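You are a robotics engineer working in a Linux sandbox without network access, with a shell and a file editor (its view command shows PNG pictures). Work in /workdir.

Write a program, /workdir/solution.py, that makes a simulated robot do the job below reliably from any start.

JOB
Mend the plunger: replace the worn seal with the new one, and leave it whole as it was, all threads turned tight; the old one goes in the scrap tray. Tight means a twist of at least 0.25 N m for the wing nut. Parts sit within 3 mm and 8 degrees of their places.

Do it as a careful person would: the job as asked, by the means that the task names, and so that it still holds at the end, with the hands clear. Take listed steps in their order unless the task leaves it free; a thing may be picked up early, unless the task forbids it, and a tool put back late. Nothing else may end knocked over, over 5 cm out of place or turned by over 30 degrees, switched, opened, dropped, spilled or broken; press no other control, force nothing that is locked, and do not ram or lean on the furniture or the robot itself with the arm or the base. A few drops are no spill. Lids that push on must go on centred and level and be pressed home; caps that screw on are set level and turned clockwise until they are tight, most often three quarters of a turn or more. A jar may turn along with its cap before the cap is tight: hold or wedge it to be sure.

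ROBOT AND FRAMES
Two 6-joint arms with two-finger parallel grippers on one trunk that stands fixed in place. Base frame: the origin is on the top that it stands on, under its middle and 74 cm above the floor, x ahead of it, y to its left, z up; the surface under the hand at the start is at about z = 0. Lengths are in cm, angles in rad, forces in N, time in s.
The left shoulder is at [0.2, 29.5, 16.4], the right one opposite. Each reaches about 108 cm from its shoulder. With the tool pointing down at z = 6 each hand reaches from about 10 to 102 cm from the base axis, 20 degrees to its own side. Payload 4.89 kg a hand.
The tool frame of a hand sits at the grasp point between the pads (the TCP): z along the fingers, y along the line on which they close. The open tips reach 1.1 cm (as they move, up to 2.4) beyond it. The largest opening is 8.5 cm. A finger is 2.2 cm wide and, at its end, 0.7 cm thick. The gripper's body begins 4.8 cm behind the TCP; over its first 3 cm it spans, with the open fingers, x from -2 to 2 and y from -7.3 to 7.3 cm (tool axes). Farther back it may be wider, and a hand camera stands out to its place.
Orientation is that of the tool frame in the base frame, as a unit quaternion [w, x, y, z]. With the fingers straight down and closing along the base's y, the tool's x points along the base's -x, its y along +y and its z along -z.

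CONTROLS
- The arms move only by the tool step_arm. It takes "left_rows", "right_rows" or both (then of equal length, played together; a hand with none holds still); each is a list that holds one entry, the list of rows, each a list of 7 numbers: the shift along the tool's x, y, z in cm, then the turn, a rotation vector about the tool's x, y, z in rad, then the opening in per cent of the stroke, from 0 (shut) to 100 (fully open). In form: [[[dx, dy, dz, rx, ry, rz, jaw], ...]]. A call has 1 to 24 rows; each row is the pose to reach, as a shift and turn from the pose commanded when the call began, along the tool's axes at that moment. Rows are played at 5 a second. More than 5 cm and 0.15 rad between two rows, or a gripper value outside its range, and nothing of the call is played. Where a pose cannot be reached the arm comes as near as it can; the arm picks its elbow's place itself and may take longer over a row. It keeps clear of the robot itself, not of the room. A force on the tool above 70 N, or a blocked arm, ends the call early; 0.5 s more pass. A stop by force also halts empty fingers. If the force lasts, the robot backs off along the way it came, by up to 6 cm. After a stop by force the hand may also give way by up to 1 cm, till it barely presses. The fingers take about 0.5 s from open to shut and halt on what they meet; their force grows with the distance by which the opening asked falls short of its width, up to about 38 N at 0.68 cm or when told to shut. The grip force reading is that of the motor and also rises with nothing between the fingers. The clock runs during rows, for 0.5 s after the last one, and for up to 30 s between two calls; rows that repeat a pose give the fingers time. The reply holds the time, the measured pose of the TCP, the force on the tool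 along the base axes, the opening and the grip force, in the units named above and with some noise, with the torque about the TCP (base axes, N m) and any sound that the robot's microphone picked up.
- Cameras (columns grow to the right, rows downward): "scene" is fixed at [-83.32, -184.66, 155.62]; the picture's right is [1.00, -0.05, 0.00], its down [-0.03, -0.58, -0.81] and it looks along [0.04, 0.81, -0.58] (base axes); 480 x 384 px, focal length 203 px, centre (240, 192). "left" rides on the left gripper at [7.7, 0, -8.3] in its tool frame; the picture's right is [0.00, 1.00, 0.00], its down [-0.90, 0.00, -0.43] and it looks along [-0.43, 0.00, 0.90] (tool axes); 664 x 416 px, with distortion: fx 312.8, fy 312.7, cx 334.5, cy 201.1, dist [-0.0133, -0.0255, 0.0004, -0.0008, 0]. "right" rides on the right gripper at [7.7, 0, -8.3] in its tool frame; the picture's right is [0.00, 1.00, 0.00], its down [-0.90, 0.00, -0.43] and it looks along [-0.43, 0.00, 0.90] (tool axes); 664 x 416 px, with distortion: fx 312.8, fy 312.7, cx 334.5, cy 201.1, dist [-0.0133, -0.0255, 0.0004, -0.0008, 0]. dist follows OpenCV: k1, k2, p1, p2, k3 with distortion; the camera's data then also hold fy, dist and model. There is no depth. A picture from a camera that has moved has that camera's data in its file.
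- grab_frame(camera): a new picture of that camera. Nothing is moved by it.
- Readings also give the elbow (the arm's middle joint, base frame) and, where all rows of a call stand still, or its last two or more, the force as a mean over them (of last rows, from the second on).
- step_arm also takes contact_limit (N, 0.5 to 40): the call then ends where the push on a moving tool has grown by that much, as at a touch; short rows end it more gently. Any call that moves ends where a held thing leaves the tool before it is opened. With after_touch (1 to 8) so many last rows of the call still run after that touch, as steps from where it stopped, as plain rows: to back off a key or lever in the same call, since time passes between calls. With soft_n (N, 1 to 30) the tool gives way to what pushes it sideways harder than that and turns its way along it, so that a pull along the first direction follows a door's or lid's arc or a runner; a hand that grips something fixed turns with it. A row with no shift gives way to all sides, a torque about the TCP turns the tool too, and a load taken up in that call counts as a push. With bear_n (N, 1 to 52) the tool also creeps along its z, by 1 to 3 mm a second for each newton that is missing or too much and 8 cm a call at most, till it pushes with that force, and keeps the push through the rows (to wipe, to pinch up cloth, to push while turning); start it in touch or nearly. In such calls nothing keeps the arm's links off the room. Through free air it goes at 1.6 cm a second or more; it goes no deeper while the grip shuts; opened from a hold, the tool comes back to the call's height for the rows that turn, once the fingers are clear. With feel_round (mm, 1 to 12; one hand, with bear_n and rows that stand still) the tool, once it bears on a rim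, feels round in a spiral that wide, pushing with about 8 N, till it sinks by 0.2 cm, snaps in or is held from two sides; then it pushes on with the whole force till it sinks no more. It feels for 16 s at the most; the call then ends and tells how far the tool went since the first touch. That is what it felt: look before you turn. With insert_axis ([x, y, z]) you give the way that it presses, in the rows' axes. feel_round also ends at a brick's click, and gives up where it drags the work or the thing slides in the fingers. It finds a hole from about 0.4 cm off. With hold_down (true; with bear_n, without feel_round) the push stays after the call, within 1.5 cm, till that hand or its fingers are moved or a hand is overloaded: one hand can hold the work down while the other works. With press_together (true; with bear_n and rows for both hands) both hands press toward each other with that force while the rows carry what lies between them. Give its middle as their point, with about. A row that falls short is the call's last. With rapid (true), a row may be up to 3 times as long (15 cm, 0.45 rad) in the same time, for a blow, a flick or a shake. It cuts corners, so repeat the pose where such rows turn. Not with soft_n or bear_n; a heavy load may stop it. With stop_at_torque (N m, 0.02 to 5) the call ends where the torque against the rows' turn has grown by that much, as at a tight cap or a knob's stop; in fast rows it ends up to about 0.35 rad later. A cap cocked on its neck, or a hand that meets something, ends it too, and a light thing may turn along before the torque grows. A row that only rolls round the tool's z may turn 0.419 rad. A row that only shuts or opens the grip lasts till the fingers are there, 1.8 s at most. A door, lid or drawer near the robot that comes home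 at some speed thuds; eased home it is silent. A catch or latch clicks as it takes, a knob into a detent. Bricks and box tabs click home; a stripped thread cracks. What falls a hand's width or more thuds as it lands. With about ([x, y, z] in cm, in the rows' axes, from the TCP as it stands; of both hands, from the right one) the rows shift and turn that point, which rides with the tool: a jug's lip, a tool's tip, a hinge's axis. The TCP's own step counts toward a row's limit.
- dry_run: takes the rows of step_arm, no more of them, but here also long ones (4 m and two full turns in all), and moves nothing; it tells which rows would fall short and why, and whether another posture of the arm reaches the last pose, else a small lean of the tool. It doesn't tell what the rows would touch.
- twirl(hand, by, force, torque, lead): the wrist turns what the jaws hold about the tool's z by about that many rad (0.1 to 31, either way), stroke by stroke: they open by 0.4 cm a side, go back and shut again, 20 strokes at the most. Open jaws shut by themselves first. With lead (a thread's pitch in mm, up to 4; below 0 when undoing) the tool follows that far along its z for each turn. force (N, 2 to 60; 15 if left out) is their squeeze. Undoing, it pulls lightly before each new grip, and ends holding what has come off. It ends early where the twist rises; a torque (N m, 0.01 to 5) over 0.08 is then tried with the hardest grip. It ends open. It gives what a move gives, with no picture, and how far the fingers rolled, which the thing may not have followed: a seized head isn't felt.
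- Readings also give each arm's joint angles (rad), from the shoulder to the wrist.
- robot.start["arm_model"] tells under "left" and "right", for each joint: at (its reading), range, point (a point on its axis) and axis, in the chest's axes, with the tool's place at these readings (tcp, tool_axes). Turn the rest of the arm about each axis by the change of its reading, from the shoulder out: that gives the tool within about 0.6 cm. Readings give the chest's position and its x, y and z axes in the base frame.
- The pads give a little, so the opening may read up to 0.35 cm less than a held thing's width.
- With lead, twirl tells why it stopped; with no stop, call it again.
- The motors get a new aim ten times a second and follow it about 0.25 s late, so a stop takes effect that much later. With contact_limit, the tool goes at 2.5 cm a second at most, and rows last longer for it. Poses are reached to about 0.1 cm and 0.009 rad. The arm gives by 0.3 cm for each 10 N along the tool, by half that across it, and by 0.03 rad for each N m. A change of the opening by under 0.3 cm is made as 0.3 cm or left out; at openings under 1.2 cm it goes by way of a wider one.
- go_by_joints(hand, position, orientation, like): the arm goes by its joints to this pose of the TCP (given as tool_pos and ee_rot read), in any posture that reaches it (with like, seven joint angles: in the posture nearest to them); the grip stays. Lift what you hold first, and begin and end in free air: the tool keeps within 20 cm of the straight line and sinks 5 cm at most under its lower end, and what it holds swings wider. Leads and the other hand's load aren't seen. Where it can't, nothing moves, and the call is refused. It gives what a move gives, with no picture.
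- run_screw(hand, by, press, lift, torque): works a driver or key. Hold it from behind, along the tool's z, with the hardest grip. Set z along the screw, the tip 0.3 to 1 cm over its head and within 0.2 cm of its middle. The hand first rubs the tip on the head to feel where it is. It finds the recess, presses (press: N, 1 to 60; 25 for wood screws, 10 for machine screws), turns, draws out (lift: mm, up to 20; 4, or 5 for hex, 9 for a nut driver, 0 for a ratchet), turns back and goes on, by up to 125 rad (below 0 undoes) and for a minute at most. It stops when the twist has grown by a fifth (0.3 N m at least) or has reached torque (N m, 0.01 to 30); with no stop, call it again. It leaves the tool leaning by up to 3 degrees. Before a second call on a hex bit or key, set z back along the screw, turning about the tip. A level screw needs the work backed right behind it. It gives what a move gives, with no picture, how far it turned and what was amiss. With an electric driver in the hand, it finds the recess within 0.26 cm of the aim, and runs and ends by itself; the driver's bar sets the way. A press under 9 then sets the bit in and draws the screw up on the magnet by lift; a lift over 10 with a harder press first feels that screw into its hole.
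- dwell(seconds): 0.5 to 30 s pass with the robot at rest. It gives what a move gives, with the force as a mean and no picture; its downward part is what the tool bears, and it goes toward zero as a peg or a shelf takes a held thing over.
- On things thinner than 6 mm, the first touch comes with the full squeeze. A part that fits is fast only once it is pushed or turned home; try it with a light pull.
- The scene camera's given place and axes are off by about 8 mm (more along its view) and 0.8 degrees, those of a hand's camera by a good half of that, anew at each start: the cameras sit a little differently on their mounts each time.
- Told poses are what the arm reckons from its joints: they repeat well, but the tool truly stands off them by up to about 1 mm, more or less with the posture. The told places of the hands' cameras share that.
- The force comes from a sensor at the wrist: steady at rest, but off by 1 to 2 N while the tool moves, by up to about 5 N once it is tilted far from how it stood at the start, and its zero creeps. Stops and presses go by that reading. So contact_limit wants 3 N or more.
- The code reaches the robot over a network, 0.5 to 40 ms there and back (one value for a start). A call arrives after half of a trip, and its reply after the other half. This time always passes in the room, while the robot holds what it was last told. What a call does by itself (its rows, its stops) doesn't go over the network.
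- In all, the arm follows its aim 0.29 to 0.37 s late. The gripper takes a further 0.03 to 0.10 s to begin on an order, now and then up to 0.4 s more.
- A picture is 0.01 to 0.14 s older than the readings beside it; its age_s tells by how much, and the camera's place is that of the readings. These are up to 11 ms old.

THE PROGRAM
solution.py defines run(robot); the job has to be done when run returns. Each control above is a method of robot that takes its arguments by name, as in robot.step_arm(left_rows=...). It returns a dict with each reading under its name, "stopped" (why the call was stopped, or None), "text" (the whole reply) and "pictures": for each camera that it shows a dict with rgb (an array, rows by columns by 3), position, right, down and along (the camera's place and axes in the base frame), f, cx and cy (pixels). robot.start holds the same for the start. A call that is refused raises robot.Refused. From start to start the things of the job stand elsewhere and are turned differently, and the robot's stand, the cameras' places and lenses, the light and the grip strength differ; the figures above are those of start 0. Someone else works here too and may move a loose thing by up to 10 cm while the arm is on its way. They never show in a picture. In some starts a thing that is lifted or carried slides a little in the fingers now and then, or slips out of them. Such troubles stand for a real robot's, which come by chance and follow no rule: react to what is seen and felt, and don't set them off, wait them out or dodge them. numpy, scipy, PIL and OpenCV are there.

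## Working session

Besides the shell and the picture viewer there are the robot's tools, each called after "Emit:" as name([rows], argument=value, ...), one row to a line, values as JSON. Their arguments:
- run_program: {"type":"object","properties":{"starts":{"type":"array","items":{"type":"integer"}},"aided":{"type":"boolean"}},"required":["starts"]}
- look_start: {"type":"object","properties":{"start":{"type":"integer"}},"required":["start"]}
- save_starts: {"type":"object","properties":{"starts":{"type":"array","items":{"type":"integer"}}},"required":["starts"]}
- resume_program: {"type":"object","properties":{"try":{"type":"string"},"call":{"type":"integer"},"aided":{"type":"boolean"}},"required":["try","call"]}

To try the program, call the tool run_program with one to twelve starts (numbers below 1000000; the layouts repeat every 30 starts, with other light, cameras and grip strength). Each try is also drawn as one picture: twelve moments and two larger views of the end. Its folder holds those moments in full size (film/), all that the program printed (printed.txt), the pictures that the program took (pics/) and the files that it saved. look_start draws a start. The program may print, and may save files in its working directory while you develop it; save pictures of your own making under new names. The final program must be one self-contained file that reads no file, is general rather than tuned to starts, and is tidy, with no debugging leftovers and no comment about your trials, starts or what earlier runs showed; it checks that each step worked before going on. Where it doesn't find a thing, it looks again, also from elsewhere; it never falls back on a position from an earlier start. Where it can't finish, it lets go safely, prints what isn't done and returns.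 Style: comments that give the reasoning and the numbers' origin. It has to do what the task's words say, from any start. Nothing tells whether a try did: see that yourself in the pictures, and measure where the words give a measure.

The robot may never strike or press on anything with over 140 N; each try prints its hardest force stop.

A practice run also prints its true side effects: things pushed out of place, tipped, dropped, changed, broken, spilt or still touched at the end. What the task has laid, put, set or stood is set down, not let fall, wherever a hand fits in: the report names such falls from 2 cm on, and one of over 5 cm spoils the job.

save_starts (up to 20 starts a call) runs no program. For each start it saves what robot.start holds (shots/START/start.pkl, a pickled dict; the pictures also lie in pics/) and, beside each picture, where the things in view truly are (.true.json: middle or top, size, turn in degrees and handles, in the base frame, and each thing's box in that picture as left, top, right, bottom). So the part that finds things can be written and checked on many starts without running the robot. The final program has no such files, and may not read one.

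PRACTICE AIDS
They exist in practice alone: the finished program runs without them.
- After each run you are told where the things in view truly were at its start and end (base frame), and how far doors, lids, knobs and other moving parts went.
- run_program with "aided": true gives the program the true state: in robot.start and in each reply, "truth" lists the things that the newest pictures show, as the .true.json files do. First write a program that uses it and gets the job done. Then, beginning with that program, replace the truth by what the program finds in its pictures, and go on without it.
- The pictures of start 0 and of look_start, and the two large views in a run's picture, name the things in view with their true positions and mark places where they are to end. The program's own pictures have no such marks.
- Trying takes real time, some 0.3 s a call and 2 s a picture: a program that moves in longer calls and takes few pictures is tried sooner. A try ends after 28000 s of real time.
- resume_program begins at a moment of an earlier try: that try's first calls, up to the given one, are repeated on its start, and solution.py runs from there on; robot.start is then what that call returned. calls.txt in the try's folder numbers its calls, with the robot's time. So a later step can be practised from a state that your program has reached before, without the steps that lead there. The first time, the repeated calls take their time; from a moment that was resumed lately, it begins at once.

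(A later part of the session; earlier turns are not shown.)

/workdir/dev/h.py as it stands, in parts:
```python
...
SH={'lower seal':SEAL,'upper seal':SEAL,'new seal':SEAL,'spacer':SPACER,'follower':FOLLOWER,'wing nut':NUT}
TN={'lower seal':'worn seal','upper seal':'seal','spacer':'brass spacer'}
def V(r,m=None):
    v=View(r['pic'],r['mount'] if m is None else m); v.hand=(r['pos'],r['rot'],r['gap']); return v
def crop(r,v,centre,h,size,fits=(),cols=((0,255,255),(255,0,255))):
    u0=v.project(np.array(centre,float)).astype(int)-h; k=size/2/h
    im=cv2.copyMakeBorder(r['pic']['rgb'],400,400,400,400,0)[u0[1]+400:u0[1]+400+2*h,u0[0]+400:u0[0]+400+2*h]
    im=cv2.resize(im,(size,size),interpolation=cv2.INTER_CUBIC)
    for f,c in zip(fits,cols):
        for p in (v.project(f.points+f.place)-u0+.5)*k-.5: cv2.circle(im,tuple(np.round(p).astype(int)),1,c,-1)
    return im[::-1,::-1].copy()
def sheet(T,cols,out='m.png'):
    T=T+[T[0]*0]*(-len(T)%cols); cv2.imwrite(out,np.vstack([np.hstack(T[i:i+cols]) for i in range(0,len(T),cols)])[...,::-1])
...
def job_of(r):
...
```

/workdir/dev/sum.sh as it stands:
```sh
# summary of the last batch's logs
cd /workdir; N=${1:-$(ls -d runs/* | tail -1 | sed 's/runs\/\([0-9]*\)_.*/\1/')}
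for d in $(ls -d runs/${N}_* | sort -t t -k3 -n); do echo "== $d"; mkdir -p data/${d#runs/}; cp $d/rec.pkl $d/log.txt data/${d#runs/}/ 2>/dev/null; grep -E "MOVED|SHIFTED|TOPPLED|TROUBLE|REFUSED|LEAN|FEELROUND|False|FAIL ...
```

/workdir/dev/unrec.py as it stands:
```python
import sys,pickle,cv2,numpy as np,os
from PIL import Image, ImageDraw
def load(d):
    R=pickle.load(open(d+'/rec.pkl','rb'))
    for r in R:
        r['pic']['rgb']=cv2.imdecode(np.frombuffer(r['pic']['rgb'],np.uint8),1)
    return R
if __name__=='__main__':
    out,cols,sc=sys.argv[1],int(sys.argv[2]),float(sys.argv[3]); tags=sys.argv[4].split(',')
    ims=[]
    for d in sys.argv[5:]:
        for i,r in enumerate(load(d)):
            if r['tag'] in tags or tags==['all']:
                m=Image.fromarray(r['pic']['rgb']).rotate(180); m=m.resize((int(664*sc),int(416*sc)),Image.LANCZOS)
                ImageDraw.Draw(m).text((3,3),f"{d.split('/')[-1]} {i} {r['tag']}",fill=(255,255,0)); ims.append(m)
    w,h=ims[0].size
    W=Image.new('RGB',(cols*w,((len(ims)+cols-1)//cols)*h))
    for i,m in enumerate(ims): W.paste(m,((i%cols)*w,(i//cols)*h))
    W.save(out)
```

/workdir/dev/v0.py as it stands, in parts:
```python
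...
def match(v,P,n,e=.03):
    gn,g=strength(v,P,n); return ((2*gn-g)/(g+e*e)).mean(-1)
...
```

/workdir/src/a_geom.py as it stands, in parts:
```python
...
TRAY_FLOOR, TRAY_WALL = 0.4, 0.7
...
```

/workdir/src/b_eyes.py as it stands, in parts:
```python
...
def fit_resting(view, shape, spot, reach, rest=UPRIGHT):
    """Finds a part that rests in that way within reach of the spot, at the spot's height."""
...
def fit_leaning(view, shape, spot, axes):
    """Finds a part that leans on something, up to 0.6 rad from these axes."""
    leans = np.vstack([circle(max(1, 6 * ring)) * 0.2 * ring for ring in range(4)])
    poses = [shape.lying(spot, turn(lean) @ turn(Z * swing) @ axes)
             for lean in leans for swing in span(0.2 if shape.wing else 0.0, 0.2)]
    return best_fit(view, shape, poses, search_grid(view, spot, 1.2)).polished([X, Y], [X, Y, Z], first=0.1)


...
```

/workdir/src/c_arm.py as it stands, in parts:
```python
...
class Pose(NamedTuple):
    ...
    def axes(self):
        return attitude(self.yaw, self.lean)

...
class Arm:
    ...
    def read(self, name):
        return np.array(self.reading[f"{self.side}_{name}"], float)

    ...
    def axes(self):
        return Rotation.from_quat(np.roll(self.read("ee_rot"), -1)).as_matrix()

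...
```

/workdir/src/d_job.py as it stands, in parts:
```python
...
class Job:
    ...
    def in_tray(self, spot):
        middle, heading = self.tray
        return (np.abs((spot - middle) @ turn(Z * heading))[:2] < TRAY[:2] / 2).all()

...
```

```bash
cd /workdir && sh dev/sum.sh 036 1 1 >/dev/null; echo ==5; sed -n '/start_nut/,$p' data/036_start5/log.txt | cut -c1-190 | head -40; echo ==10; grep -v "approach None" data/036_start10/log.txt | cut -c1-170 | sed -n 8,95p
```

```text
==5
[395 821] start_nut wing nut
[398 828]   approach (array([30.05, -7.06, 15.46]), 1.83, 0.0, 3.9) 
[401 834]   stop: row 8 touch [30.1, -7.03, 16.54] [0.5, -0.4, -0.3] gap 2.24
[405 843]   stop:  [30.06, -7.08, 16.44] [-0.1, -0.5, -0.6] gap 7.49 heard: thud
[406 845] do_up_nut 
[416 862] TROUBLE in do_up_nut the wing nut is not on the rod where it should be [30.04 -7.13 20.51]
[416 862] back_off 
[416 862] do_up_nut 
[426 876] TROUBLE in do_up_nut the wing nut is not on the rod where it should be [30.08 -7.05 20.51]
[426 876] back_off 
[426 876] do_up_nut 
[436 890] TROUBLE in do_up_nut the wing nut is not on the rod where it should be [30.03 -7.06 20.49]
[436 890] back_off 
[436 890] do_up_nut 
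[446 905] TROUBLE in do_up_nut the wing nut is not on the rod where it should be [30.07 -7.09 20.51]
[446 905] back_off 
[446 905] do_up_nut 
[456 919] TROUBLE in do_up_nut the wing nut is not on the rod where it should be [30.06 -7.07 20.49]
[456 919] back_off 
[456 919] do_up_nut 
[466 934] TROUBLE in do_up_nut the wing nut is not on the rod where it should be [30.03 -7.07 20.47]
[466 934] give_up 
[466 934] back_off 
[468 937] END ['the wing nut is not tightened', 'the last look is lacking']
==10
[91 188]   approach (array([34.11, 38.24,  5.82]), 1.05, 0.0, 3.9) 
[91 188]   NOTE drop wing nut [34.12 38.26  0.  ]
[93 191] recover wing nut
[94 192] search 
[95 192]   dry: right hand would fall short: row 2, 3 (row 2: joint 3 at its end (1 is at the shoulder); short by 7.0 cm and 0.593 rad; no clear posture reaches the l
[96 192]   dry: right hand would fall short: row 2, 3 (row 2: joint 3 at its end (1 is at the shoulder); short by 13.3 cm and 0.75 rad; no clear posture reaches the l
[97 192]   dry: right hand would fall short: row 2, 3 (row 2: joint 3 at its end (1 is at the shoulder); short by 13.1 cm and 0.855 rad; no clear posture reaches the 
[99 195] TROUBLE in search the right arm did not get to [27.5 38.3 25.6] [29.64 38.09 21.61]
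[99 195] back_off 
[99 195] recover wing nut
[100 196] search 
[101 196]   dry: right hand would fall short: row 2, 3 (row 2: joint 3 at its end (1 is at the shoulder); short by 9.5 cm and 0.349 rad; no clear posture reaches the l
[102 196]   dry: right hand would fall short: row 2, 3 (row 2: joint 3 at its end (1 is at the shoulder); short by 20.1 cm and 0.367 rad; no clear posture reaches the 
[103 196]   dry: right hand would fall short: row 2, 3 (row 2: joint 3 at its end (1 is at the shoulder); short by 14.9 cm and 0.367 rad; no clear posture reaches the 
[105 197] TROUBLE in search the right arm did not get to [27.5 38.3 25.6] [29.14 37.9  22.41]
[105 197] back_off 
[105 197] recover wing nut
[106 198] search 
[107 198]   dry: right hand would fall short: row 2, 3 (row 2: joint 3 at its end (1 is at the shoulder); short by 9.5 cm and 0.262 rad; no clear posture reaches the l
[108 198]   dry: right hand would fall short: row 2, 3 (row 2: joint 3 at its end (1 is at the shoulder); short by 20.2 cm and 0.279 rad; no clear posture reaches the 
[109 198]   dry: right hand would fall short: row 2, 3 (row 2: joint 3 at its end (1 is at the shoulder); short by 15.0 cm and 0.279 rad; no clear posture reaches the 
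[112 200]   see wing nut True [35.08 38.33  0.4 ] tilt 33 m 0.71 w 0.60 TOPPLED pic 8 err [-0.02  0.13] true tilt 37
[112 200]   see wing nut False  pic 8 true ([35.1, 38.2, 2.2], 37)
[115 218]   see wing nut False  pic 9 true ([35.1, 38.2, 2.2], 37)
[118 227]   see wing nut False  pic 10 true ([35.1, 38.2, 2.2], 37)
[121 233]   see wing nut False  pic 11 true ([35.1, 38.2, 2.2], 37)
[124 240]   see wing nut False  pic 12 true ([35.1, 38.2, 2.2], 37)
[127 244]   see wing nut False  pic 13 true ([35.1, 38.2, 2.2], 37)
[130 251]   see wing nut False  pic 14 true ([35.1, 38.2, 2.2], 37)
[130 251] TROUBLE in search the wing nut was not found [ 16.8  -14.09  39.07]
[130 251] back_off 
[130 251] recover wing nut
[131 255] search 
[132 255]   dry: right hand would fall short: row 4, 5 (row 4: joint 3 at its end (1 is at the shoulder); short by 5.7 cm and 0.017 rad; no clear posture reaches the l
[133 255]   dry: right hand would fall short: row 4, 5 (row 4: joint 3 at its end (1 is at the shoulder); short by 12.3 cm and 0.017 rad; no clear posture reaches the 
[134 255]   dry: right hand would fall short: row 4, 5 (row 4: joint 3 at its end (1 is at the shoulder); short by 17.0 cm and 0.035 rad; no clear posture reaches the 
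[137 260]   see wing nut True [34.99 38.34  0.42] tilt 33 m 0.67 w 0.57 TOPPLED pic 15 err [-0.11  0.14] true tilt 37
[138 260]   dry: right hand would fall short: row 2 (row 2: joint 3 at its end (1 is at the shoulder); short by 8.7 cm and 0.803 rad; another posture of the arm reache
[139 260]   dry: right hand would fall short: row 2, 3, 4, 5 (row 2: joint 3 at its end (1 is at the shoulder); short by 8.8 cm and 0.803 rad; another posture of the a
[141 272] TROUBLE in search the right arm did not get to [35.3 36.9  9.8] [27.41 38.08 25.36]
[141 272] back_off 
[141 272] take_off follower
[143 276]   approach (array([30.  ,  3.06, 13.97]), 0.79, 0.0, 4.6) 
[150 293]   approach (array([38.03, 27.45,  6.97]), 0.79, 0.0, 4.6) 
[150 293]   NOTE drop follower [38.01 27.43  0.  ]
[152 296] recover follower
[153 297] search 
[156 300]   see follower True [38.38 21.05  0.  ] tilt 180 m 0.91 w 0.89 TOPPLED pic 16 err [-0.02  0.05] true tilt 180
[158 307]   approach (array([37.42, 21.31,  3.51]), -0.26, 0.65, 5.7) LEAN
[159 307]   see follower True [38.28 21.09  0.  ] tilt 180 m 0.73 w 0.69 TOPPLED pic 17 err [-0.12  0.09] true tilt 180
[159 307] take_off upper seal
[161 312]   approach (array([30.  ,  3.06, 12.22]), 0.79, 0.0, 6.8) 
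[167 328] lay_down upper seal
[169 330]   stop: row 9 (right hand): the held thing left the tool [17.96, 2.88, 14.44] [0.4, 0.0, 0.3] gap 4.25 heard: thud
[169 330] TROUBLE in lay_down the right arm did not get to [18.   3.  14.4] [17.96  2.88 14.44]
[169 330] back_off 
[169 330] recover upper seal
[170 331] search 
[173 335]   see upper seal True [18.62  2.83  0.  ] tilt 0 m 0.91 w 0.91  pic 18 err [-0.08  0.13] true tilt 0
[175 344]   approach (array([18.62,  2.83,  2.42]), 0.79, 0.0, 6.8) 
[176 344]   see upper seal True [18.66  2.81  0.  ] tilt 0 m 0.83 w 0.81  pic 19 err [-0.04  0.11] true tilt 0
[176 344] take_off spacer
[179 349]   approach (array([30.  ,  3.06, 10.7 ]), 0.79, 0.0, 5.7) 
[185 366] lay_down spacer
[188 371]   approach (array([28.51, 16.51,  3.76]), 0.79, -0.0, 5.7) 
[190 377]   stop: row 10 touch [28.56, 16.5, 3.75] [0.2, -0.6, -2.7] gap 4.07
[192 380] take_off lower seal
[195 384]   approach (array([30.  ,  3.06,  9.22]), 0.79, 0.0, 6.8) 
[202 404] scrap lower seal
[204 413]   approach (array([39.04, 33.4 ,  3.  ]), 2.62, 0.0, 6.2) 
[208 421]   stop: row 10 touch [39.36, 33.4, 2.97] [0.1, -0.2, 0.0] gap 5.18
[210 425] pick_up new seal
[214 437]   approach (array([26.27, -8.95,  2.62]), 0.79, 0.0, 6.8) 
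[215 437]   see new seal True [26.29 -9.02  0.  ] tilt 0 m 0.83 w 0.82  pic 21 err [-0.01  0.08] true tilt 0
[219 445] put_on new seal
[222 450]   approach (array([30.03,  3.09,  9.29]), 0.79, 0.0, 6.8) 
[227 465]   stop: row 14 touch [30.07, 3.19, 9.29] [0.3, -0.4, 0.5] gap 5.15
[229 469] pick_up spacer
[231 472]   approach (array([28.55, 16.5 ,  3.7 ]), 0.79, 0.0, 5.7) 
[232 472]   see spacer True [28.55 16.59  0.  ] tilt 0 m 0.88 w 0.86  pic 22 err [0.05 0.09] true tilt 0
[236 480] put_on spacer
[239 485]   approach (array([29.97,  3.03, 10.73]), 0.79, 0.0, 5.7) 
[244 500]   stop: row 15 touch [29.92, 3.02, 10.71] [-0.1, -0.5, -2.5] gap 4.07
[246 504] pick_up upper seal
[249 511]   approach (array([18.66,  2.81,  2.42]), 0.79, 0.0, 6.8) 
[250 511]   see upper seal True [18.67  2.8   0.  ] tilt 0 m 0.82 w 0.80  pic 23 err [-0.03  0.1 ] true tilt 0
[254 520] put_on upper seal
[257 525]   approach (array([30.01,  3.07, 12.3 ]), 0.79, 0.0, 6.8) 
```

View /workdir/runs/036_start10/film.png

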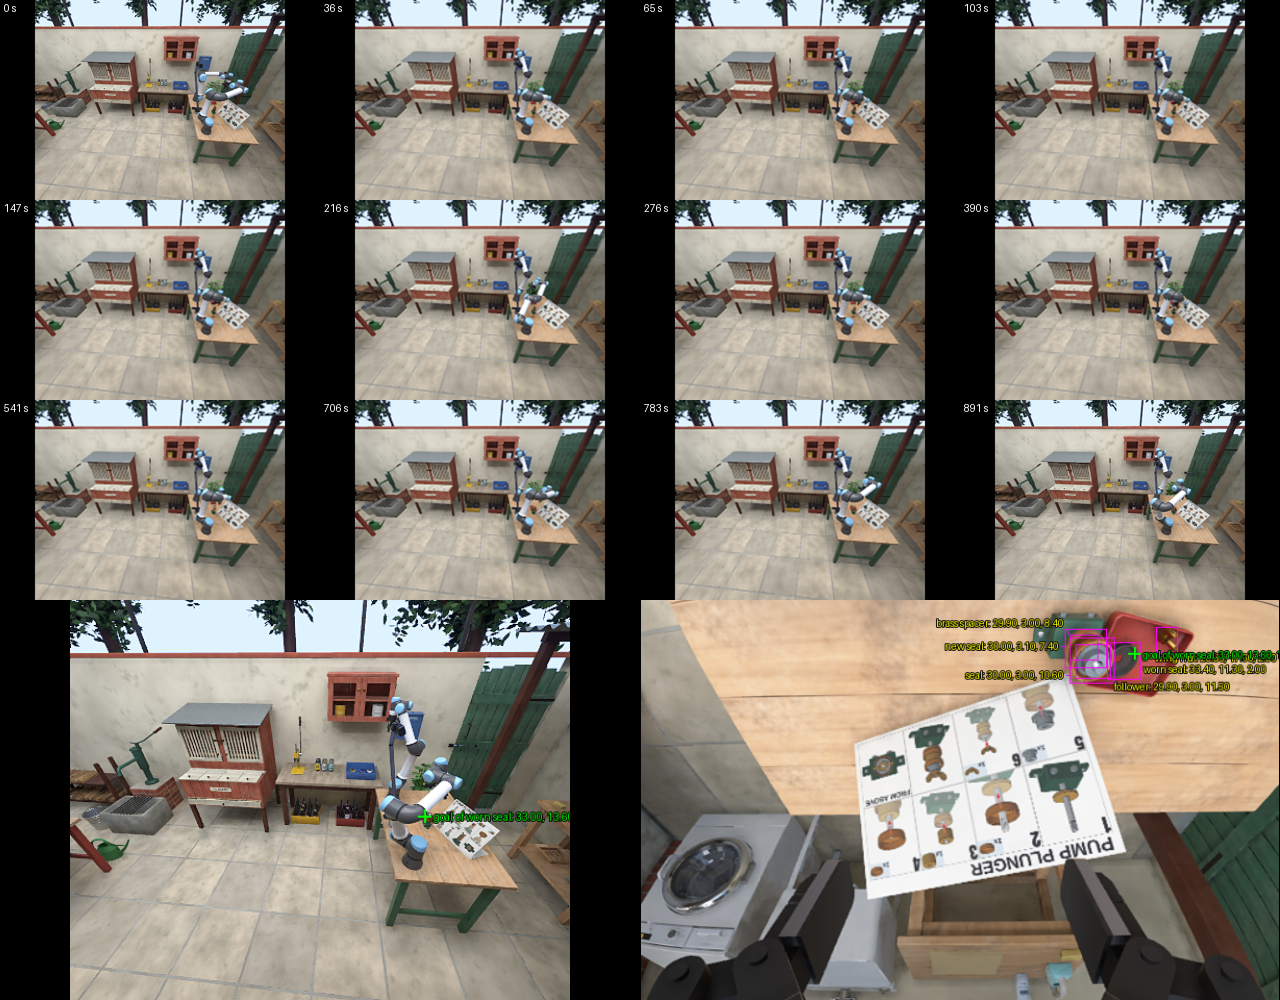

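```bash
cd /workdir && grep -v "approach None\|dry:" data/036_start10/log.txt | cut -c1-170 | sed -n '/\[257 525\]/,$p' | sed -n 20,62p; echo; awk '$1>=395 && $1<=407' runs/036_start5/calls_dev.txt | cut -c1-170; grep -n "TROUBLE\|start_nut\|undo_nut\|find_on\|NOTE\|thud" data/036_start5/log.txt | cut -c1-150 | head -40
```

```text
[304 629] put_on follower
[307 634]   approach (array([29.98,  3.04, 13.99]), 0.79, 0.0, 4.6) 
[312 646]   stop: row 12 touch [29.99, 3.08, 14.24] [0.0, -0.2, -0.1] gap 2.95
[314 649] pick_up wing nut
[316 654]   approach (array([35.3 , 38.34,  2.85]), 1.57, 0.0, 5.7) 
[317 654]   see wing nut True [35.07 38.34  0.4 ] tilt 37 m 0.72 w 0.53 TOPPLED pic 27 err [-0.03  0.14] true tilt 37
[320 670]   NOTE odd grip None 2.84
[321 671] lay_down wing nut
[324 676]   approach (array([28.77, 16.36,  2.47]), 1.05, 0.0, 4.4) 
[325 679]   stop: row 13 touch [28.78, 16.09, 3.35] [0.4, 1.2, -0.6] gap 2.63
[327 682] pick_up wing nut
[329 687]   approach (array([28.51, 16.23,  2.64]), 0.36, 0.0, 3.9) 
[330 687]   see wing nut False  pic 28 true ([29.8, 17.6, 2.5], 33)
[330 687] TROUBLE in pick_up the wing nut is not where the hand can take it [28.53 16.21  9.6 ]
[330 687] back_off 
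[330 687] recover wing nut
[331 693] search 
[334 695]   see wing nut False  pic 29 true ([29.8, 17.6, 2.5], 33)
[337 698]   see wing nut False  pic 30 true ([29.8, 17.6, 2.5], 33)
[340 700]   see wing nut False  pic 31 true ([29.8, 17.6, 2.5], 33)
[343 703]   see wing nut False  pic 32 true ([29.8, 17.6, 2.5], 33)
[346 706]   see wing nut False  pic 33 true ([29.8, 17.6, 2.5], 33)
[349 709]   see wing nut False  pic 34 true ([29.8, 17.6, 2.5], 33)
[352 712]   see wing nut False  pic 35 true ([29.8, 17.6, 2.5], 33)
[355 717]   see wing nut False  pic 36 true ([29.8, 17.6, 2.5], 33)
[358 721]   see wing nut False  pic 37 true ([29.8, 17.6, 2.5], 33)
[361 725]   see wing nut False  pic 38 true ([29.8, 17.6, 2.5], 33)
[361 725] TROUBLE in search the wing nut was not found [ 16.75 -13.96  38.9 ]
[361 725] back_off 
[361 725] recover wing nut
[362 727] search 
[365 731]   see wing nut False  pic 39 true ([29.8, 17.6, 2.5], 33)
[368 734]   see wing nut False  pic 40 true ([29.8, 17.6, 2.5], 33)
[371 737]   see wing nut False  pic 41 true ([29.8, 17.6, 2.5], 33)
[374 740]   see wing nut False  pic 42 true ([29.8, 17.6, 2.5], 33)
[377 743]   see wing nut False  pic 43 true ([29.8, 17.6, 2.5], 33)
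[380 746]   see wing nut False  pic 44 true ([29.8, 17.6, 2.5], 33)
[383 750]   see wing nut False  pic 45 true ([29.8, 17.6, 2.5], 33)
[386 754]   see wing nut False  pic 46 true ([29.8, 17.6, 2.5], 33)
[389 758]   see wing nut False  pic 47 true ([29.8, 17.6, 2.5], 33)
[392 762]   see wing nut False  pic 48 true ([29.8, 17.6, 2.5], 33)
[392 762] TROUBLE in search the wing nut was not found [ 16.76 -13.88  38.95]
[392 762] back_off 

395 820.9 ['pick_up'] [18.03, -5.19, 6.62] [-0.15, -1.26, -0.91] [0.16, -0.04, -0.03] 2.21 25.1
397 823.2 ['start_nut'] [18.0, -5.23, 14.68] [0.02, -1.45, -1.16] [0.16, -0.03, -0.03] 2.21 25.4
398 828.2 ['start_nut'] [30.03, -7.04, 20.5] [-0.37, -0.77, -0.97] [0.15, -0.08, -0.02] 2.21 25.2
399 829.5 ['start_nut'] [30.02, -7.14, 18.29] [0.45, -0.82, -1.14] [0.14, 0.03, 0.0] 2.21 25.7
400 831.8 ['start_nut'] [30.12, -7.01, 16.93] [0.4, -0.8, -0.6] [0.12, 0.04, -0.02] 2.21 25.0
401 833.9 ['start_nut'] [30.1, -7.03, 16.54] [0.5, -0.4, -0.3] [0.1, 0.02, -0.01] 2.24 24.9
402 838.4 ['start_nut'] [30.1, -7.06, 16.52] [-0.09, -1.49, 2.54] [0.14, 0.08, -0.01] 2.24 25.1
403 839.9 ['start_nut'] [30.08, -7.05, 16.78] [0.32, -0.72, -1.05] [0.12, 0.02, -0.02] 2.24 24.8
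404 841.3 ['start_nut'] [30.1, -7.06, 16.52] [-0.2, -1.25, 1.47] [0.15, 0.04, -0.01] 2.24 25.4
405 842.8 ['start_nut'] [30.06, -7.08, 16.44] [0.0, -0.68, -0.05] [0.08, -0.01, -0.02] 7.49 0.1
406 844.7 ['start_nut'] [30.07, -7.07, 20.51] [0.03, -0.6, -0.61] [0.07, 0.0, -0.03] 7.49 0.1
6:[28 51] undo_nut 
9:[91 192]   NOTE drop wing nut [30.88 22.5   0.  ]
25:[128 274]   NOTE drop upper seal [27.36 22.81  0.  ]
51:[193 421] TROUBLE in pick_up the right arm did not get to [ 28.5 -21.1   7.7] [ 28.52 -21.12   7.7 ]
73:[228 495]   stop: row 11 (right hand): the held thing left the tool [29.49, 0.55, 16.58] [0.5, -1.0, 0.0] gap 4.22 heard: thud
74:[228 495] TROUBLE in put_on the right arm did not get to [30.  -7.1 20.5] [29.49  0.55 16.58]
88:[246 535]   NOTE odd grip None 5.12
108:[284 616] TROUBLE in pick_up the right arm did not get to [18.1 -7.6  7.8] [18.12 -7.62  7.8 ]
127:[308 654]   stop: row 6 (right hand): the held thing left the tool [17.71, -7.16, 15.85] [0.7, -0.3, -0.4] gap 2.01 heard: thud
128:[308 654] TROUBLE in put_on the right arm did not get to [17.7 -7.1 15.8] [17.71 -7.16 15.85]
147:[332 693]   stop: row 6 (right hand): the held thing left the tool [17.65, -7.28, 19.3] [-0.2, -0.8, 0.1] gap 2.05 heard: thud
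148:[332 693] TROUBLE in put_on the right arm did not get to [17.7 -7.2 19.8] [17.65 -7.28 19.3 ]
175:[370 770]   NOTE odd grip None 5.61
178:[373 776] TROUBLE in lay_down the right arm did not get to [18.  -6.1  6.7] [18.04 -6.13  6.67]
192:[395 821] start_nut wing nut
195:[405 843]   stop:  [30.06, -7.08, 16.44] [-0.1, -0.5, -0.6] gap 7.49 heard: thud
197:[416 862] TROUBLE in do_up_nut the wing nut is not on the rod where it should be [30.04 -7.13 20.51]
200:[426 876] TROUBLE in do_up_nut the wing nut is not on the rod where it should be [30.08 -7.05 20.51]
203:[436 890] TROUBLE in do_up_nut the wing nut is not on the rod where it should be [30.03 -7.06 20.49]
206:[446 905] TROUBLE in do_up_nut the wing nut is not on the rod where it should be [30.07 -7.09 20.51]
209:[456 919] TROUBLE in do_up_nut the wing nut is not on the rod where it should be [30.06 -7.07 20.49]
212:[466 934] TROUBLE in do_up_nut the wing nut is not on the rod where it should be [30.03 -7.07 20.47]
```

```bash
cd /workdir && for s in 2 7 12; do echo == $s; grep  "see \|NOTE\|TROUBLE" data/036_start$s/log.txt | cut -c1-150 | awk '!(/False/ && c++>7)' | head -26; done
```

```text
== 2
[28 51]   see new seal True [16.77 -7.95  0.  ] tilt 0 m 0.84 w 0.81  pic 6 err [0.07 0.05] true tilt 0
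[92 194]   NOTE drop wing nut [33.12 31.23  0.  ]
[98 202]   see wing nut True [33.78 32.92  0.  ] tilt 0 m 0.70 w 0.65  pic 8 err [-0.02 -0.08] true tilt 0
[101 214]   see wing nut True [33.72 32.91  0.  ] tilt 0 m 0.75 w 0.66  pic 9 err [-0.08 -0.09] true tilt 0
[142 310]   NOTE drop spacer [26.16 19.93  0.  ]
[148 318]   see spacer True [27.49 23.01  0.4 ] tilt 90 m 0.78 w 0.63 TOPPLED pic 10 err [-0.01  0.01] true tilt 90
[151 325]   see spacer True [27.52 22.99  0.4 ] tilt 90 m 0.85 w 0.83 TOPPLED pic 11 err [ 0.02 -0.01] true tilt 90
[170 377]   see new seal True [16.66 -7.96  0.  ] tilt 0 m 0.77 w 0.74  pic 13 err [-0.04  0.04] true tilt 0
[184 410] TROUBLE in pick_up the spacer is not where the hand can take it [ 29.93 -11.97  20.51]
[188 417]   see spacer True [27.43 23.01  0.4 ] tilt 90 m 0.75 w 0.64 TOPPLED pic 14 err [-0.07  0.01] true tilt 90
[188 417]   see spacer False  pic 14 true ([27.5, 23.0, 2.5], 90)
[191 426]   see spacer False  pic 15 true ([27.5, 23.0, 2.5], 90)
[194 432]   see spacer True [25.9  22.53  0.4 ] tilt 90 m 0.62 w 0.35 TOPPLED pic 16 err [-1.6  -0.47] true tilt 90
[197 441]   see spacer True [27.45 22.94  0.4 ] tilt 90 m 0.84 w 0.81 SHIFTED pic 17 err [-0.05 -0.06] true tilt 90
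[197 441]   see spacer False  pic 17 true ([27.5, 23.0, 2.5], 90)
[200 450]   see spacer False  pic 18 true ([27.5, 23.0, 2.5], 90)
[203 456]   see spacer True [41.66 50.   -0.  ] tilt 90 m 0.51 w 0.36 TOPPLED pic 19 err [14.16 27.  ] true tilt 90
[249 466]   see spacer False  pic 20 true ([27.5, 23.0, 2.5], 90)
[249 466]   see spacer False  pic 20 true ([27.5, 23.0, 2.5], 90)
[252 476]   see spacer False  pic 21 true ([27.5, 23.0, 2.5], 90)
[255 482]   see spacer False  pic 22 true ([27.5, 23.0, 2.5], 90)
[264 502] TROUBLE in search the spacer was not found [ 16.77 -14.09  38.99]
[268 509]   see spacer True [27.46 22.99  0.4 ] tilt 90 m 0.74 w 0.67 TOPPLED pic 26 err [-0.04 -0.01] true tilt 90
[274 526]   see spacer True [52.09 50.61  0.  ] tilt 90 m 0.58 w 0.47 TOPPLED pic 28 err [24.59 27.61] true tilt 90
[348 554]   see spacer True [41.73 50.04 -0.  ] tilt 90 m 0.51 w 0.39 TOPPLED pic 31 err [14.23 27.04] true tilt 90
[409 604] TROUBLE in search the spacer was not found [ 16.77 -13.98  38.95]
== 7
[28 49]   see new seal True [  9.65 -16.01   0.  ] tilt 0 m 0.87 w 0.85  pic 6 err [0.15 0.39] true tilt 0
[136 284]   NOTE drop spacer [32.7  24.13  0.  ]
[142 291]   see spacer True [31.87 21.05  0.4 ] tilt 90 m 0.79 w 0.69 TOPPLED pic 8 err [0.07 0.05] true tilt 90
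[145 299]   see spacer True [31.9 21.   0.4] tilt 90 m 0.89 w 0.86 TOPPLED pic 9 err [0.1 0. ] true tilt 90
[156 329]   NOTE drop lower seal [36.91 18.39  0.  ]
[162 336]   see lower seal True [38.11 18.13  0.  ] tilt 180 m 0.75 w 0.72 TOPPLED pic 10 err [0.01 0.13] true tilt 34
[165 343]   see lower seal True [38.11 18.1  -0.04] tilt 144 m 0.55 w 0.40 TOPPLED pic 11 err [0.01 0.1 ] true tilt 34
[168 348]   see lower seal True [37.69 18.29  0.  ] tilt 90 m 0.51 w 0.39 TOPPLED pic 12 err [-0.41  0.29] true tilt 34
[171 352]   see lower seal True [38.27 18.07 -0.09] tilt 142 m 0.74 w 0.61 TOPPLED pic 13 err [0.17 0.07] true tilt 34
[174 357]   see lower seal True [38.28 18.02 -0.11] tilt 38 m 0.62 w 0.55 TOPPLED pic 14 err [0.18 0.02] true tilt 34
[177 366]   NOTE odd grip None 5.17
[178 368] TROUBLE in scrap the hand cannot get at the scrap tray [38.29 17.95  7.65]
[178 368] TROUBLE in scrap the hand cannot get at the scrap tray [38.29 17.95  7.65]
[178 368] TROUBLE in scrap the hand cannot get at the scrap tray [38.29 17.95  7.65]
[178 368] TROUBLE in scrap the hand cannot get at the scrap tray [38.29 17.95  7.65]
[178 368] TROUBLE in scrap the hand cannot get at the scrap tray [38.29 17.95  7.65]
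[178 368] TROUBLE in scrap the hand cannot get at the scrap tray [38.29 17.95  7.65]
== 12
[28 50]   see new seal True [ 25.36 -27.91   0.  ] tilt 0 m 0.85 w 0.82  pic 6 err [ 0.06 -0.01] true tilt 0
[91 191]   NOTE drop wing nut [37.73 10.77  0.  ]
[97 198]   see wing nut True [34.89 12.63  0.4 ] tilt 90 m 0.60 w 0.41 TOPPLED pic 8 err [ 0.19 -0.27] true tilt 119
[100 209]   see wing nut True [34.82 12.71  0.4 ] tilt 119 m 0.60 w 0.58 TOPPLED pic 9 err [ 0.12 -0.19] true tilt 119
[124 264]   NOTE drop upper seal [38.93 19.22  0.  ]
[130 271]   see upper seal True [38.02 17.93  0.  ] tilt 180 m 0.78 w 0.74 TOPPLED pic 10 err [ 0.12 -0.07] true tilt 29
[130 271]   see upper seal False  pic 10 true ([37.9, 18.0, 2.3], 29)
[133 284]   see upper seal False  pic 11 true ([37.9, 18.0, 2.3], 29)
[136 292]   see upper seal False  pic 12 true ([37.9, 18.0, 2.3], 29)
[139 303]   see upper seal False  pic 13 true ([37.9, 18.0, 2.3], 29)
[142 311]   see upper seal False  pic 14 true ([37.9, 18.0, 2.3], 29)
[145 322]   see upper seal False  pic 15 true ([37.9, 18.0, 2.3], 29)
[148 338]   see upper seal False  pic 16 true ([37.9, 18.0, 2.3], 29)
[151 348]   see upper seal False  pic 17 true ([37.9, 18.0, 2.3], 29)
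[157 370] TROUBLE in search the upper seal was not found [ 16.67 -13.85  39.02]
[161 378]   see upper seal True [37.9  17.81  0.4 ] tilt 0 m 0.79 w 0.74  pic 20 err [-0.   -0.19] true tilt 29
[164 393]   see upper seal True [38.13 18.2   0.4 ] tilt 180 m 0.84 w 0.83 TOPPLED pic 21 err [0.23 0.2 ] true tilt 29
[167 397]   see upper seal True [37.77 18.96  0.4 ] tilt 0 m 0.58 w 0.53  pic 22 err [-0.13  0.96] true tilt 29
[191 456] TROUBLE in scrap the hand cannot get at the scrap tray [30.07 -7.05 20.52]
[191 456] TROUBLE in scrap the hand cannot get at the scrap tray [30.07 -7.05 20.52]
[191 456] TROUBLE in scrap the hand cannot get at the scrap tray [30.07 -7.05 20.52]
[191 456] TROUBLE in scrap the hand cannot get at the scrap tray [30.07 -7.05 20.52]
[191 456] TROUBLE in scrap the hand cannot get at the scrap tray [30.07 -7.05 20.52]
[191 456] TROUBLE in scrap the hand cannot get at the scrap tray [30.07 -7.05 20.52]
```

```bash
cd /workdir && cat > dev/t25.py <<'EOF'
import glob,re,ast,numpy as np
# pull tests: force before / pulled, against the last free-air reading
for f in sorted(glob.glob('runs/03[0-6]_*/calls_dev.txt')):
    L=[]
    for l in open(f):
        m=re.match(r"(\d+) ([\d.]+) (\[.*?\]) (\[.*?\]) (\[.*?\]) (\[.*?\]) (\S+) (\S+)",l)
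        if m: L.append((float(m[2]),(ast.literal_eval(m[3]) or [''])[0],np.array(ast.literal_eval(m[4])),ast.literal_eval(m[5])[2],float(m[7])))
    out=[]
    for tag in ('undo_nut','start_nut'):
        o=[];free=None;op=None
        for a,b,c in zip(L,L[1:],L[2:]):
            if a[1]!=tag: continue
            if a[2][2]>18: free=a[3]
            if a[4]>7: op=a[3]
            if a[4]<2.5 and b[4]<2.5 and c[4]<2.5 and a[2][2]<18 and 0.02<b[2][2]-a[2][2]<0.4 and 0.02<b[2][2]-c[2][2]<0.4 and b[0]-a[0]<2.2 and c[0]-b[0]<2.2:
                o.append('%.1f/%.1f'%(a[3]-free,b[3]-free)+('(%.1f)'%(op-free) if tag=='undo_nut' else ''))
        out.append(' '.join(o[-4:]))
    print(f.split('/')[1],' || '.join(out))
EOF
python3 dev/t25.py | tail -32
cat > dev/t26.py <<'EOF'
exec(open('dev/h.py').read())
T=[]
for d,name,idx in (('036_start12','upper seal',(10,20,21,22)),('036_start7','lower seal',(10,11,12,13,14)),('036_start2','spacer',(10,11)),('036_start2','new seal',(13,))):
    R=load('data/'+d)
    for i in idx:
        r=R[i]; v=V(r); j=job_of(r); t=[t for q in R[i:i+4] for t in q['truth'] if t['name']==TN.get(name,name) and 'centre' in t][0]; c=np.array(t['centre'])
        S=SH[name]; sp=c*(1,1,0)+Z*TRAY_FLOOR*j.in_tray(c)
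        F=[fit_resting(v,S,sp,1.8,rest) for rest in S.rests]; G=[fit_leaning(v,S,f.spot,f.axes) for f in F]
        tl=lambda q:np.degrees(np.arccos(q.axes[2,2]))
        print(d,i,t['tilt'],*['t%.0f m%.2f w%.2f,'%(tl(q),q.match,q.weakest) for q in F],'|',*['t%.0f m%.2f w%.2f e%.1f,'%(tl(q),q.match,q.weakest,np.linalg.norm(q.place+q.axes[:,2]*S.height/2-c)) for q in G])
        T.append(crop(r,v,c,int(1600/np.linalg.norm(v.eye-c)),260,[max(F,key=lambda f:f.weakest),max(G,key=lambda f:f.weakest)]))
sheet(T,6)
EOF
python3 dev/t26.py
```

```text
035_start14 0.0/-0.6(-0.4) -0.6/-1.3(0.0) || 
035_start19 0.2/-0.4(0.4) || 
035_start23 -0.1/-0.8(-0.1) || 
035_start28 -0.1/-1.1(-0.4) || 
035_start4 -0.9/-1.4(-0.9) || 
035_start9 0.8/-0.5(0.5) || 
036_start0 0.0/-1.0(-0.1) || 
036_start10 -0.0/-0.6(0.1) || 
036_start12 0.2/-0.6(0.0) || 
036_start2 0.1/-0.6(0.6) || 
036_start5 -0.4/-1.2(-0.5) || 3.7/0.1
036_start7 -0.5/-1.1(-0.6) || 
036_start12 10 29 t0 m0.79 w0.73, t90 m0.22 w0.04, t180 m0.77 w0.73, | t6 m0.81 w0.74 e0.6, t89 m0.23 w0.14 e2.8, t153 m0.87 w0.84 e0.2,
036_start12 20 29 t0 m0.78 w0.74, t90 m0.24 w0.08, t180 m0.77 w0.70, | t3 m0.80 w0.77 e0.6, t89 m0.29 w0.16 e2.3, t157 m0.87 w0.85 e0.6,
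036_start12 21 29 t0 m0.74 w0.65, t90 m0.16 w0.05, t180 m0.84 w0.83, | t31 m0.86 w0.83 e0.2, t63 m0.45 w0.36 e1.0, t153 m0.86 w0.85 e0.1,
036_start12 22 29 t0 m0.58 w0.53, t90 m0.45 w0.36, t180 m0.56 w0.52, | t29 m0.81 w0.78 e0.2, t108 m0.57 w0.49 e1.1, t150 m0.62 w0.54 e0.1,
036_start7 10 34 t0 m0.67 w0.63, t90 m0.30 w-0.45, t180 m0.75 w0.72, | t11 m0.73 w0.68 e0.7, t87 m0.34 w-0.41 e1.8, t172 m0.80 w0.75 e0.2,
036_start7 11 34 t0 m0.24 w0.20, t90 m0.35 w0.23, t180 m0.23 w0.19, | t35 m0.64 w0.47 e0.2, t122 m0.58 w0.12 e1.5, t144 m0.55 w0.39 e0.2,
036_start7 12 34 t0 m0.39 w0.37, t90 m0.51 w0.39, t180 m0.41 w0.37, | t39 m0.62 w0.55 e0.3, t106 m0.58 w0.08 e1.6, t164 m0.50 w0.37 e0.7,
036_start7 13 34 t0 m0.24 w0.14, t90 m0.22 w0.02, t180 m0.25 w0.16, | t38 m0.78 w0.66 e0.2, t48 m0.75 w0.20 e1.4, t142 m0.77 w0.60 e0.2,
036_start7 14 34 t0 m0.40 w0.37, t90 m0.49 w0.37, t180 m0.41 w0.34, | t38 m0.62 w0.55 e0.2, t107 m0.42 w0.12 e1.6, t164 m0.50 w0.40 e0.7,
036_start2 10 90 t0 m0.45 w0.38, t90 m0.78 w0.63, | t11 m0.62 w0.50 e0.4, t87 m0.76 w0.69 e0.0,
036_start2 11 90 t0 m0.34 w0.20, t90 m0.85 w0.83, | t34 m0.44 w0.24 e0.4, t90 m0.85 w0.83 e0.1,
036_start2 13 0 t0 m0.78 w0.74, t90 m0.31 w0.23, t180 m0.64 w0.58, | t2 m0.78 w0.74 e0.1, t124 m0.48 w0.44 e2.0, t176 m0.65 w0.60 e0.1,
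```

View /workdir/m.png

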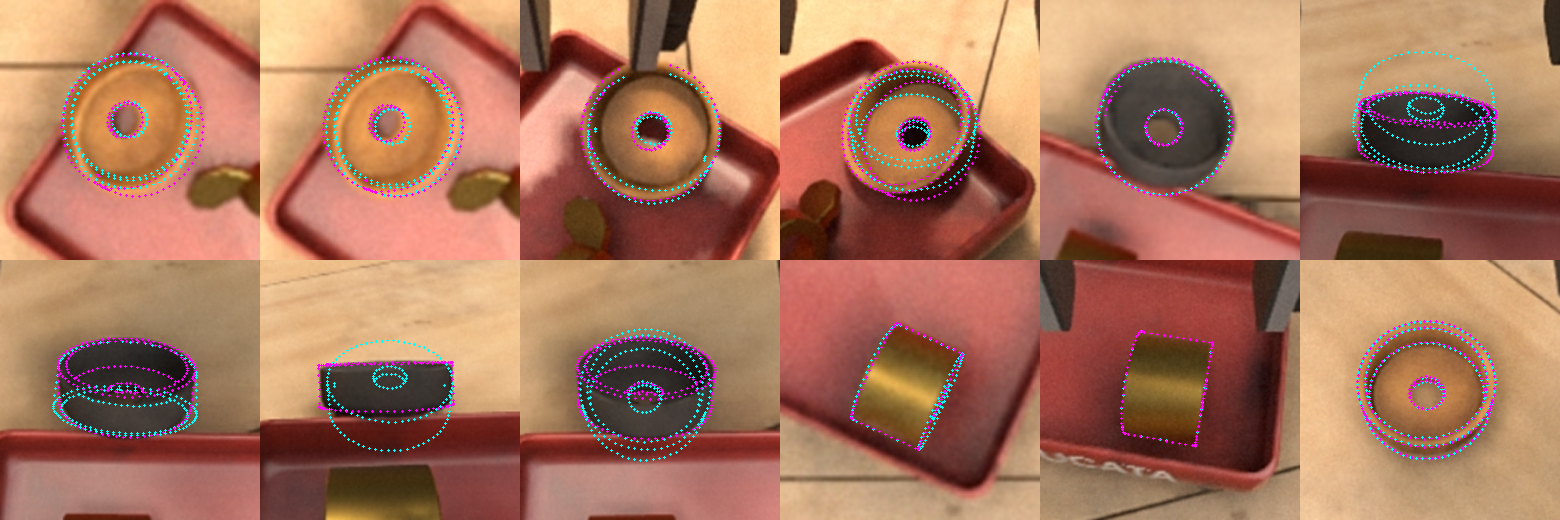

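```bash
cd /workdir && cat > dev/t25.py <<'EOF'
import glob,re,ast,numpy as np
for f in sorted(glob.glob('runs/0[23]*/calls_dev.txt'))[-48:]:
    L=[]
    for l in open(f):
        m=re.match(r"(\d+) ([\d.]+) (\[.*?\]) (\[.*?\]) (\[.*?\]) (\[.*?\]) (\S+) (\S+)",l)
        if m: L.append((float(m[2]),(ast.literal_eval(m[3]) or [''])[0],np.array(ast.literal_eval(m[4])),ast.literal_eval(m[5])[2],float(m[7])))
    out=[]
    for tag in ('undo_nut','start_nut'):
        o=[];free=None;op=None
        for p,a,b,c in zip(L,L[1:],L[2:],L[3:]):
            if a[1]!=tag: continue
            if a[2][2]>18: free=a[3]
            if a[4]>7: op=a[3]
            if free is not None and max(p[4],a[4],b[4],c[4])<2.5 and a[2][2]<18 and a[0]-p[0]>3 and b[0]-a[0]<1.7 and c[0]-b[0]<1.7:
                o.append('%.1f/%.1f'%(a[3]-free,b[3]-free))
        out.append(' '.join(o[-4:]))
    print(f.split('/')[1][:3],' || '.join(out))
EOF
python3 dev/t25.py | awk '{printf "%s ;  ", $0; if (NR%2==0) print ""}'
```

```text
021 -0.1/-5.8 0.4/-4.5 1.8/-5.6 -0.3/-0.8 ||  ;  021  ||  ;  
021 0.6/-6.9 1.2/-6.0 1.0/-6.4 -0.1/-1.2 ||  ;  021 -0.0/-9.1 0.4/-8.8 0.5/-8.5 0.2/-0.1 ||  ;  
021 -0.3/-8.1 -0.1/-8.6 -0.1/-7.9 -0.2/-0.8 ||  ;  021 -0.0/-8.2 0.3/-7.9 -0.1/-5.5 -0.3/-1.4 ||  ;  
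021 1.2/-6.8 1.5/-6.8 1.4/-6.6 -0.3/-1.9 ||  ;  021 -0.3/-8.3 -0.6/-8.6 -0.1/-8.2 -0.6/-1.5 ||  ;  
026 0.3/-7.4 0.1/-7.8 0.0/-7.7 0.0/-0.7 || -0.2/-8.4 ;  026 0.2/-7.1 0.8/-6.6 0.8/-6.5 -0.3/-1.3 || 0.3/-5.7 ;  
026 0.3/-9.0 0.4/-8.6 0.5/-8.5 0.4/-0.2 || -0.1/-8.2 ;  026 -0.5/-8.8 -0.5/-8.1 -0.6/-8.7 -0.4/-1.3 || -0.9/-8.6 ;  
026 0.1/-9.0 -0.0/-9.1 -0.1/-9.2 -0.4/-1.3 || 0.9/-7.9 ;  026 -0.2/-9.0 -0.1/-9.3 0.1/-9.0 0.2/-0.8 ||  ;  
026 -0.1/-8.2 -0.0/-8.3 -0.2/-8.5 -1.0/-1.5 ||  ;  026 0.7/-7.3 0.9/-7.1 -0.7/-5.9 0.9/-1.5 || 1.4/-6.9 ;  
027 1.8/-5.4 0.4/-4.5 1.8/-5.6 0.1/-0.0 ||  ;  027 0.9/-7.5 1.1/-6.8 -0.4/-6.5 -0.2/-1.1 ||  ;  
027 -0.1/-7.5 -0.5/-7.9 0.2/-7.1 0.5/-0.3 ||  ;  027 -0.2/-8.0 -0.3/-8.2 -0.2/-9.4 -0.2/-1.4 ||  ;  
028 1.9/-5.2 1.8/-5.6 2.0/-5.3 -0.0/-1.0 || -1.4/-6.6 ;  028 -0.1/-8.2 0.1/-8.0 0.3/-7.7 0.0/-1.3 ||  ;  
028 0.7/-6.6 -0.4/-7.6 0.1/-7.1 -0.5/-1.7 ||  ;  028 0.0/-9.2 0.8/-7.7 0.4/-8.1 -0.5/-1.1 || 0.8/-7.9 ;  
035 -0.9/-6.4 -0.6/-8.4 0.0/-0.6 -0.6/-1.3 || 0.9/-6.9 ;  035 0.3/-7.2 0.3/-7.7 0.3/-7.2 0.2/-0.4 || 0.3/-7.3 ;  
035 -0.2/-8.6 0.1/-9.1 -0.4/-8.5 -0.1/-0.8 ||  ;  035 1.1/-7.1 -0.2/-9.1 0.9/-8.4 -0.1/-1.1 || 1.3/-6.5 ;  
035 -0.4/-8.5 2.2/-5.9 0.0/-7.9 -0.9/-1.4 || 1.3/-6.9 ;  035 0.5/-7.5 0.2/-8.4 0.5/-7.6 0.8/-0.5 || 0.5/-8.7 ;  
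036 0.6/-7.5 0.4/-7.9 0.6/-7.4 0.0/-1.0 || 2.3/-5.6 ;  036 1.4/-6.3 1.6/-6.3 2.1/-5.9 -0.0/-0.6 ||  ;  
036 -0.2/-8.4 0.1/-8.0 0.3/-5.2 0.2/-0.6 ||  ;  036 0.5/-7.3 -0.4/-8.6 0.2/-7.7 0.1/-0.6 ||  ;  
036 -0.4/-8.3 -0.7/-6.1 -3.8/-9.2 -0.4/-1.2 || 3.7/0.1 ;  036 0.4/-9.1 0.1/-9.2 -0.0/-8.9 -0.5/-1.1 ||  ;  
```

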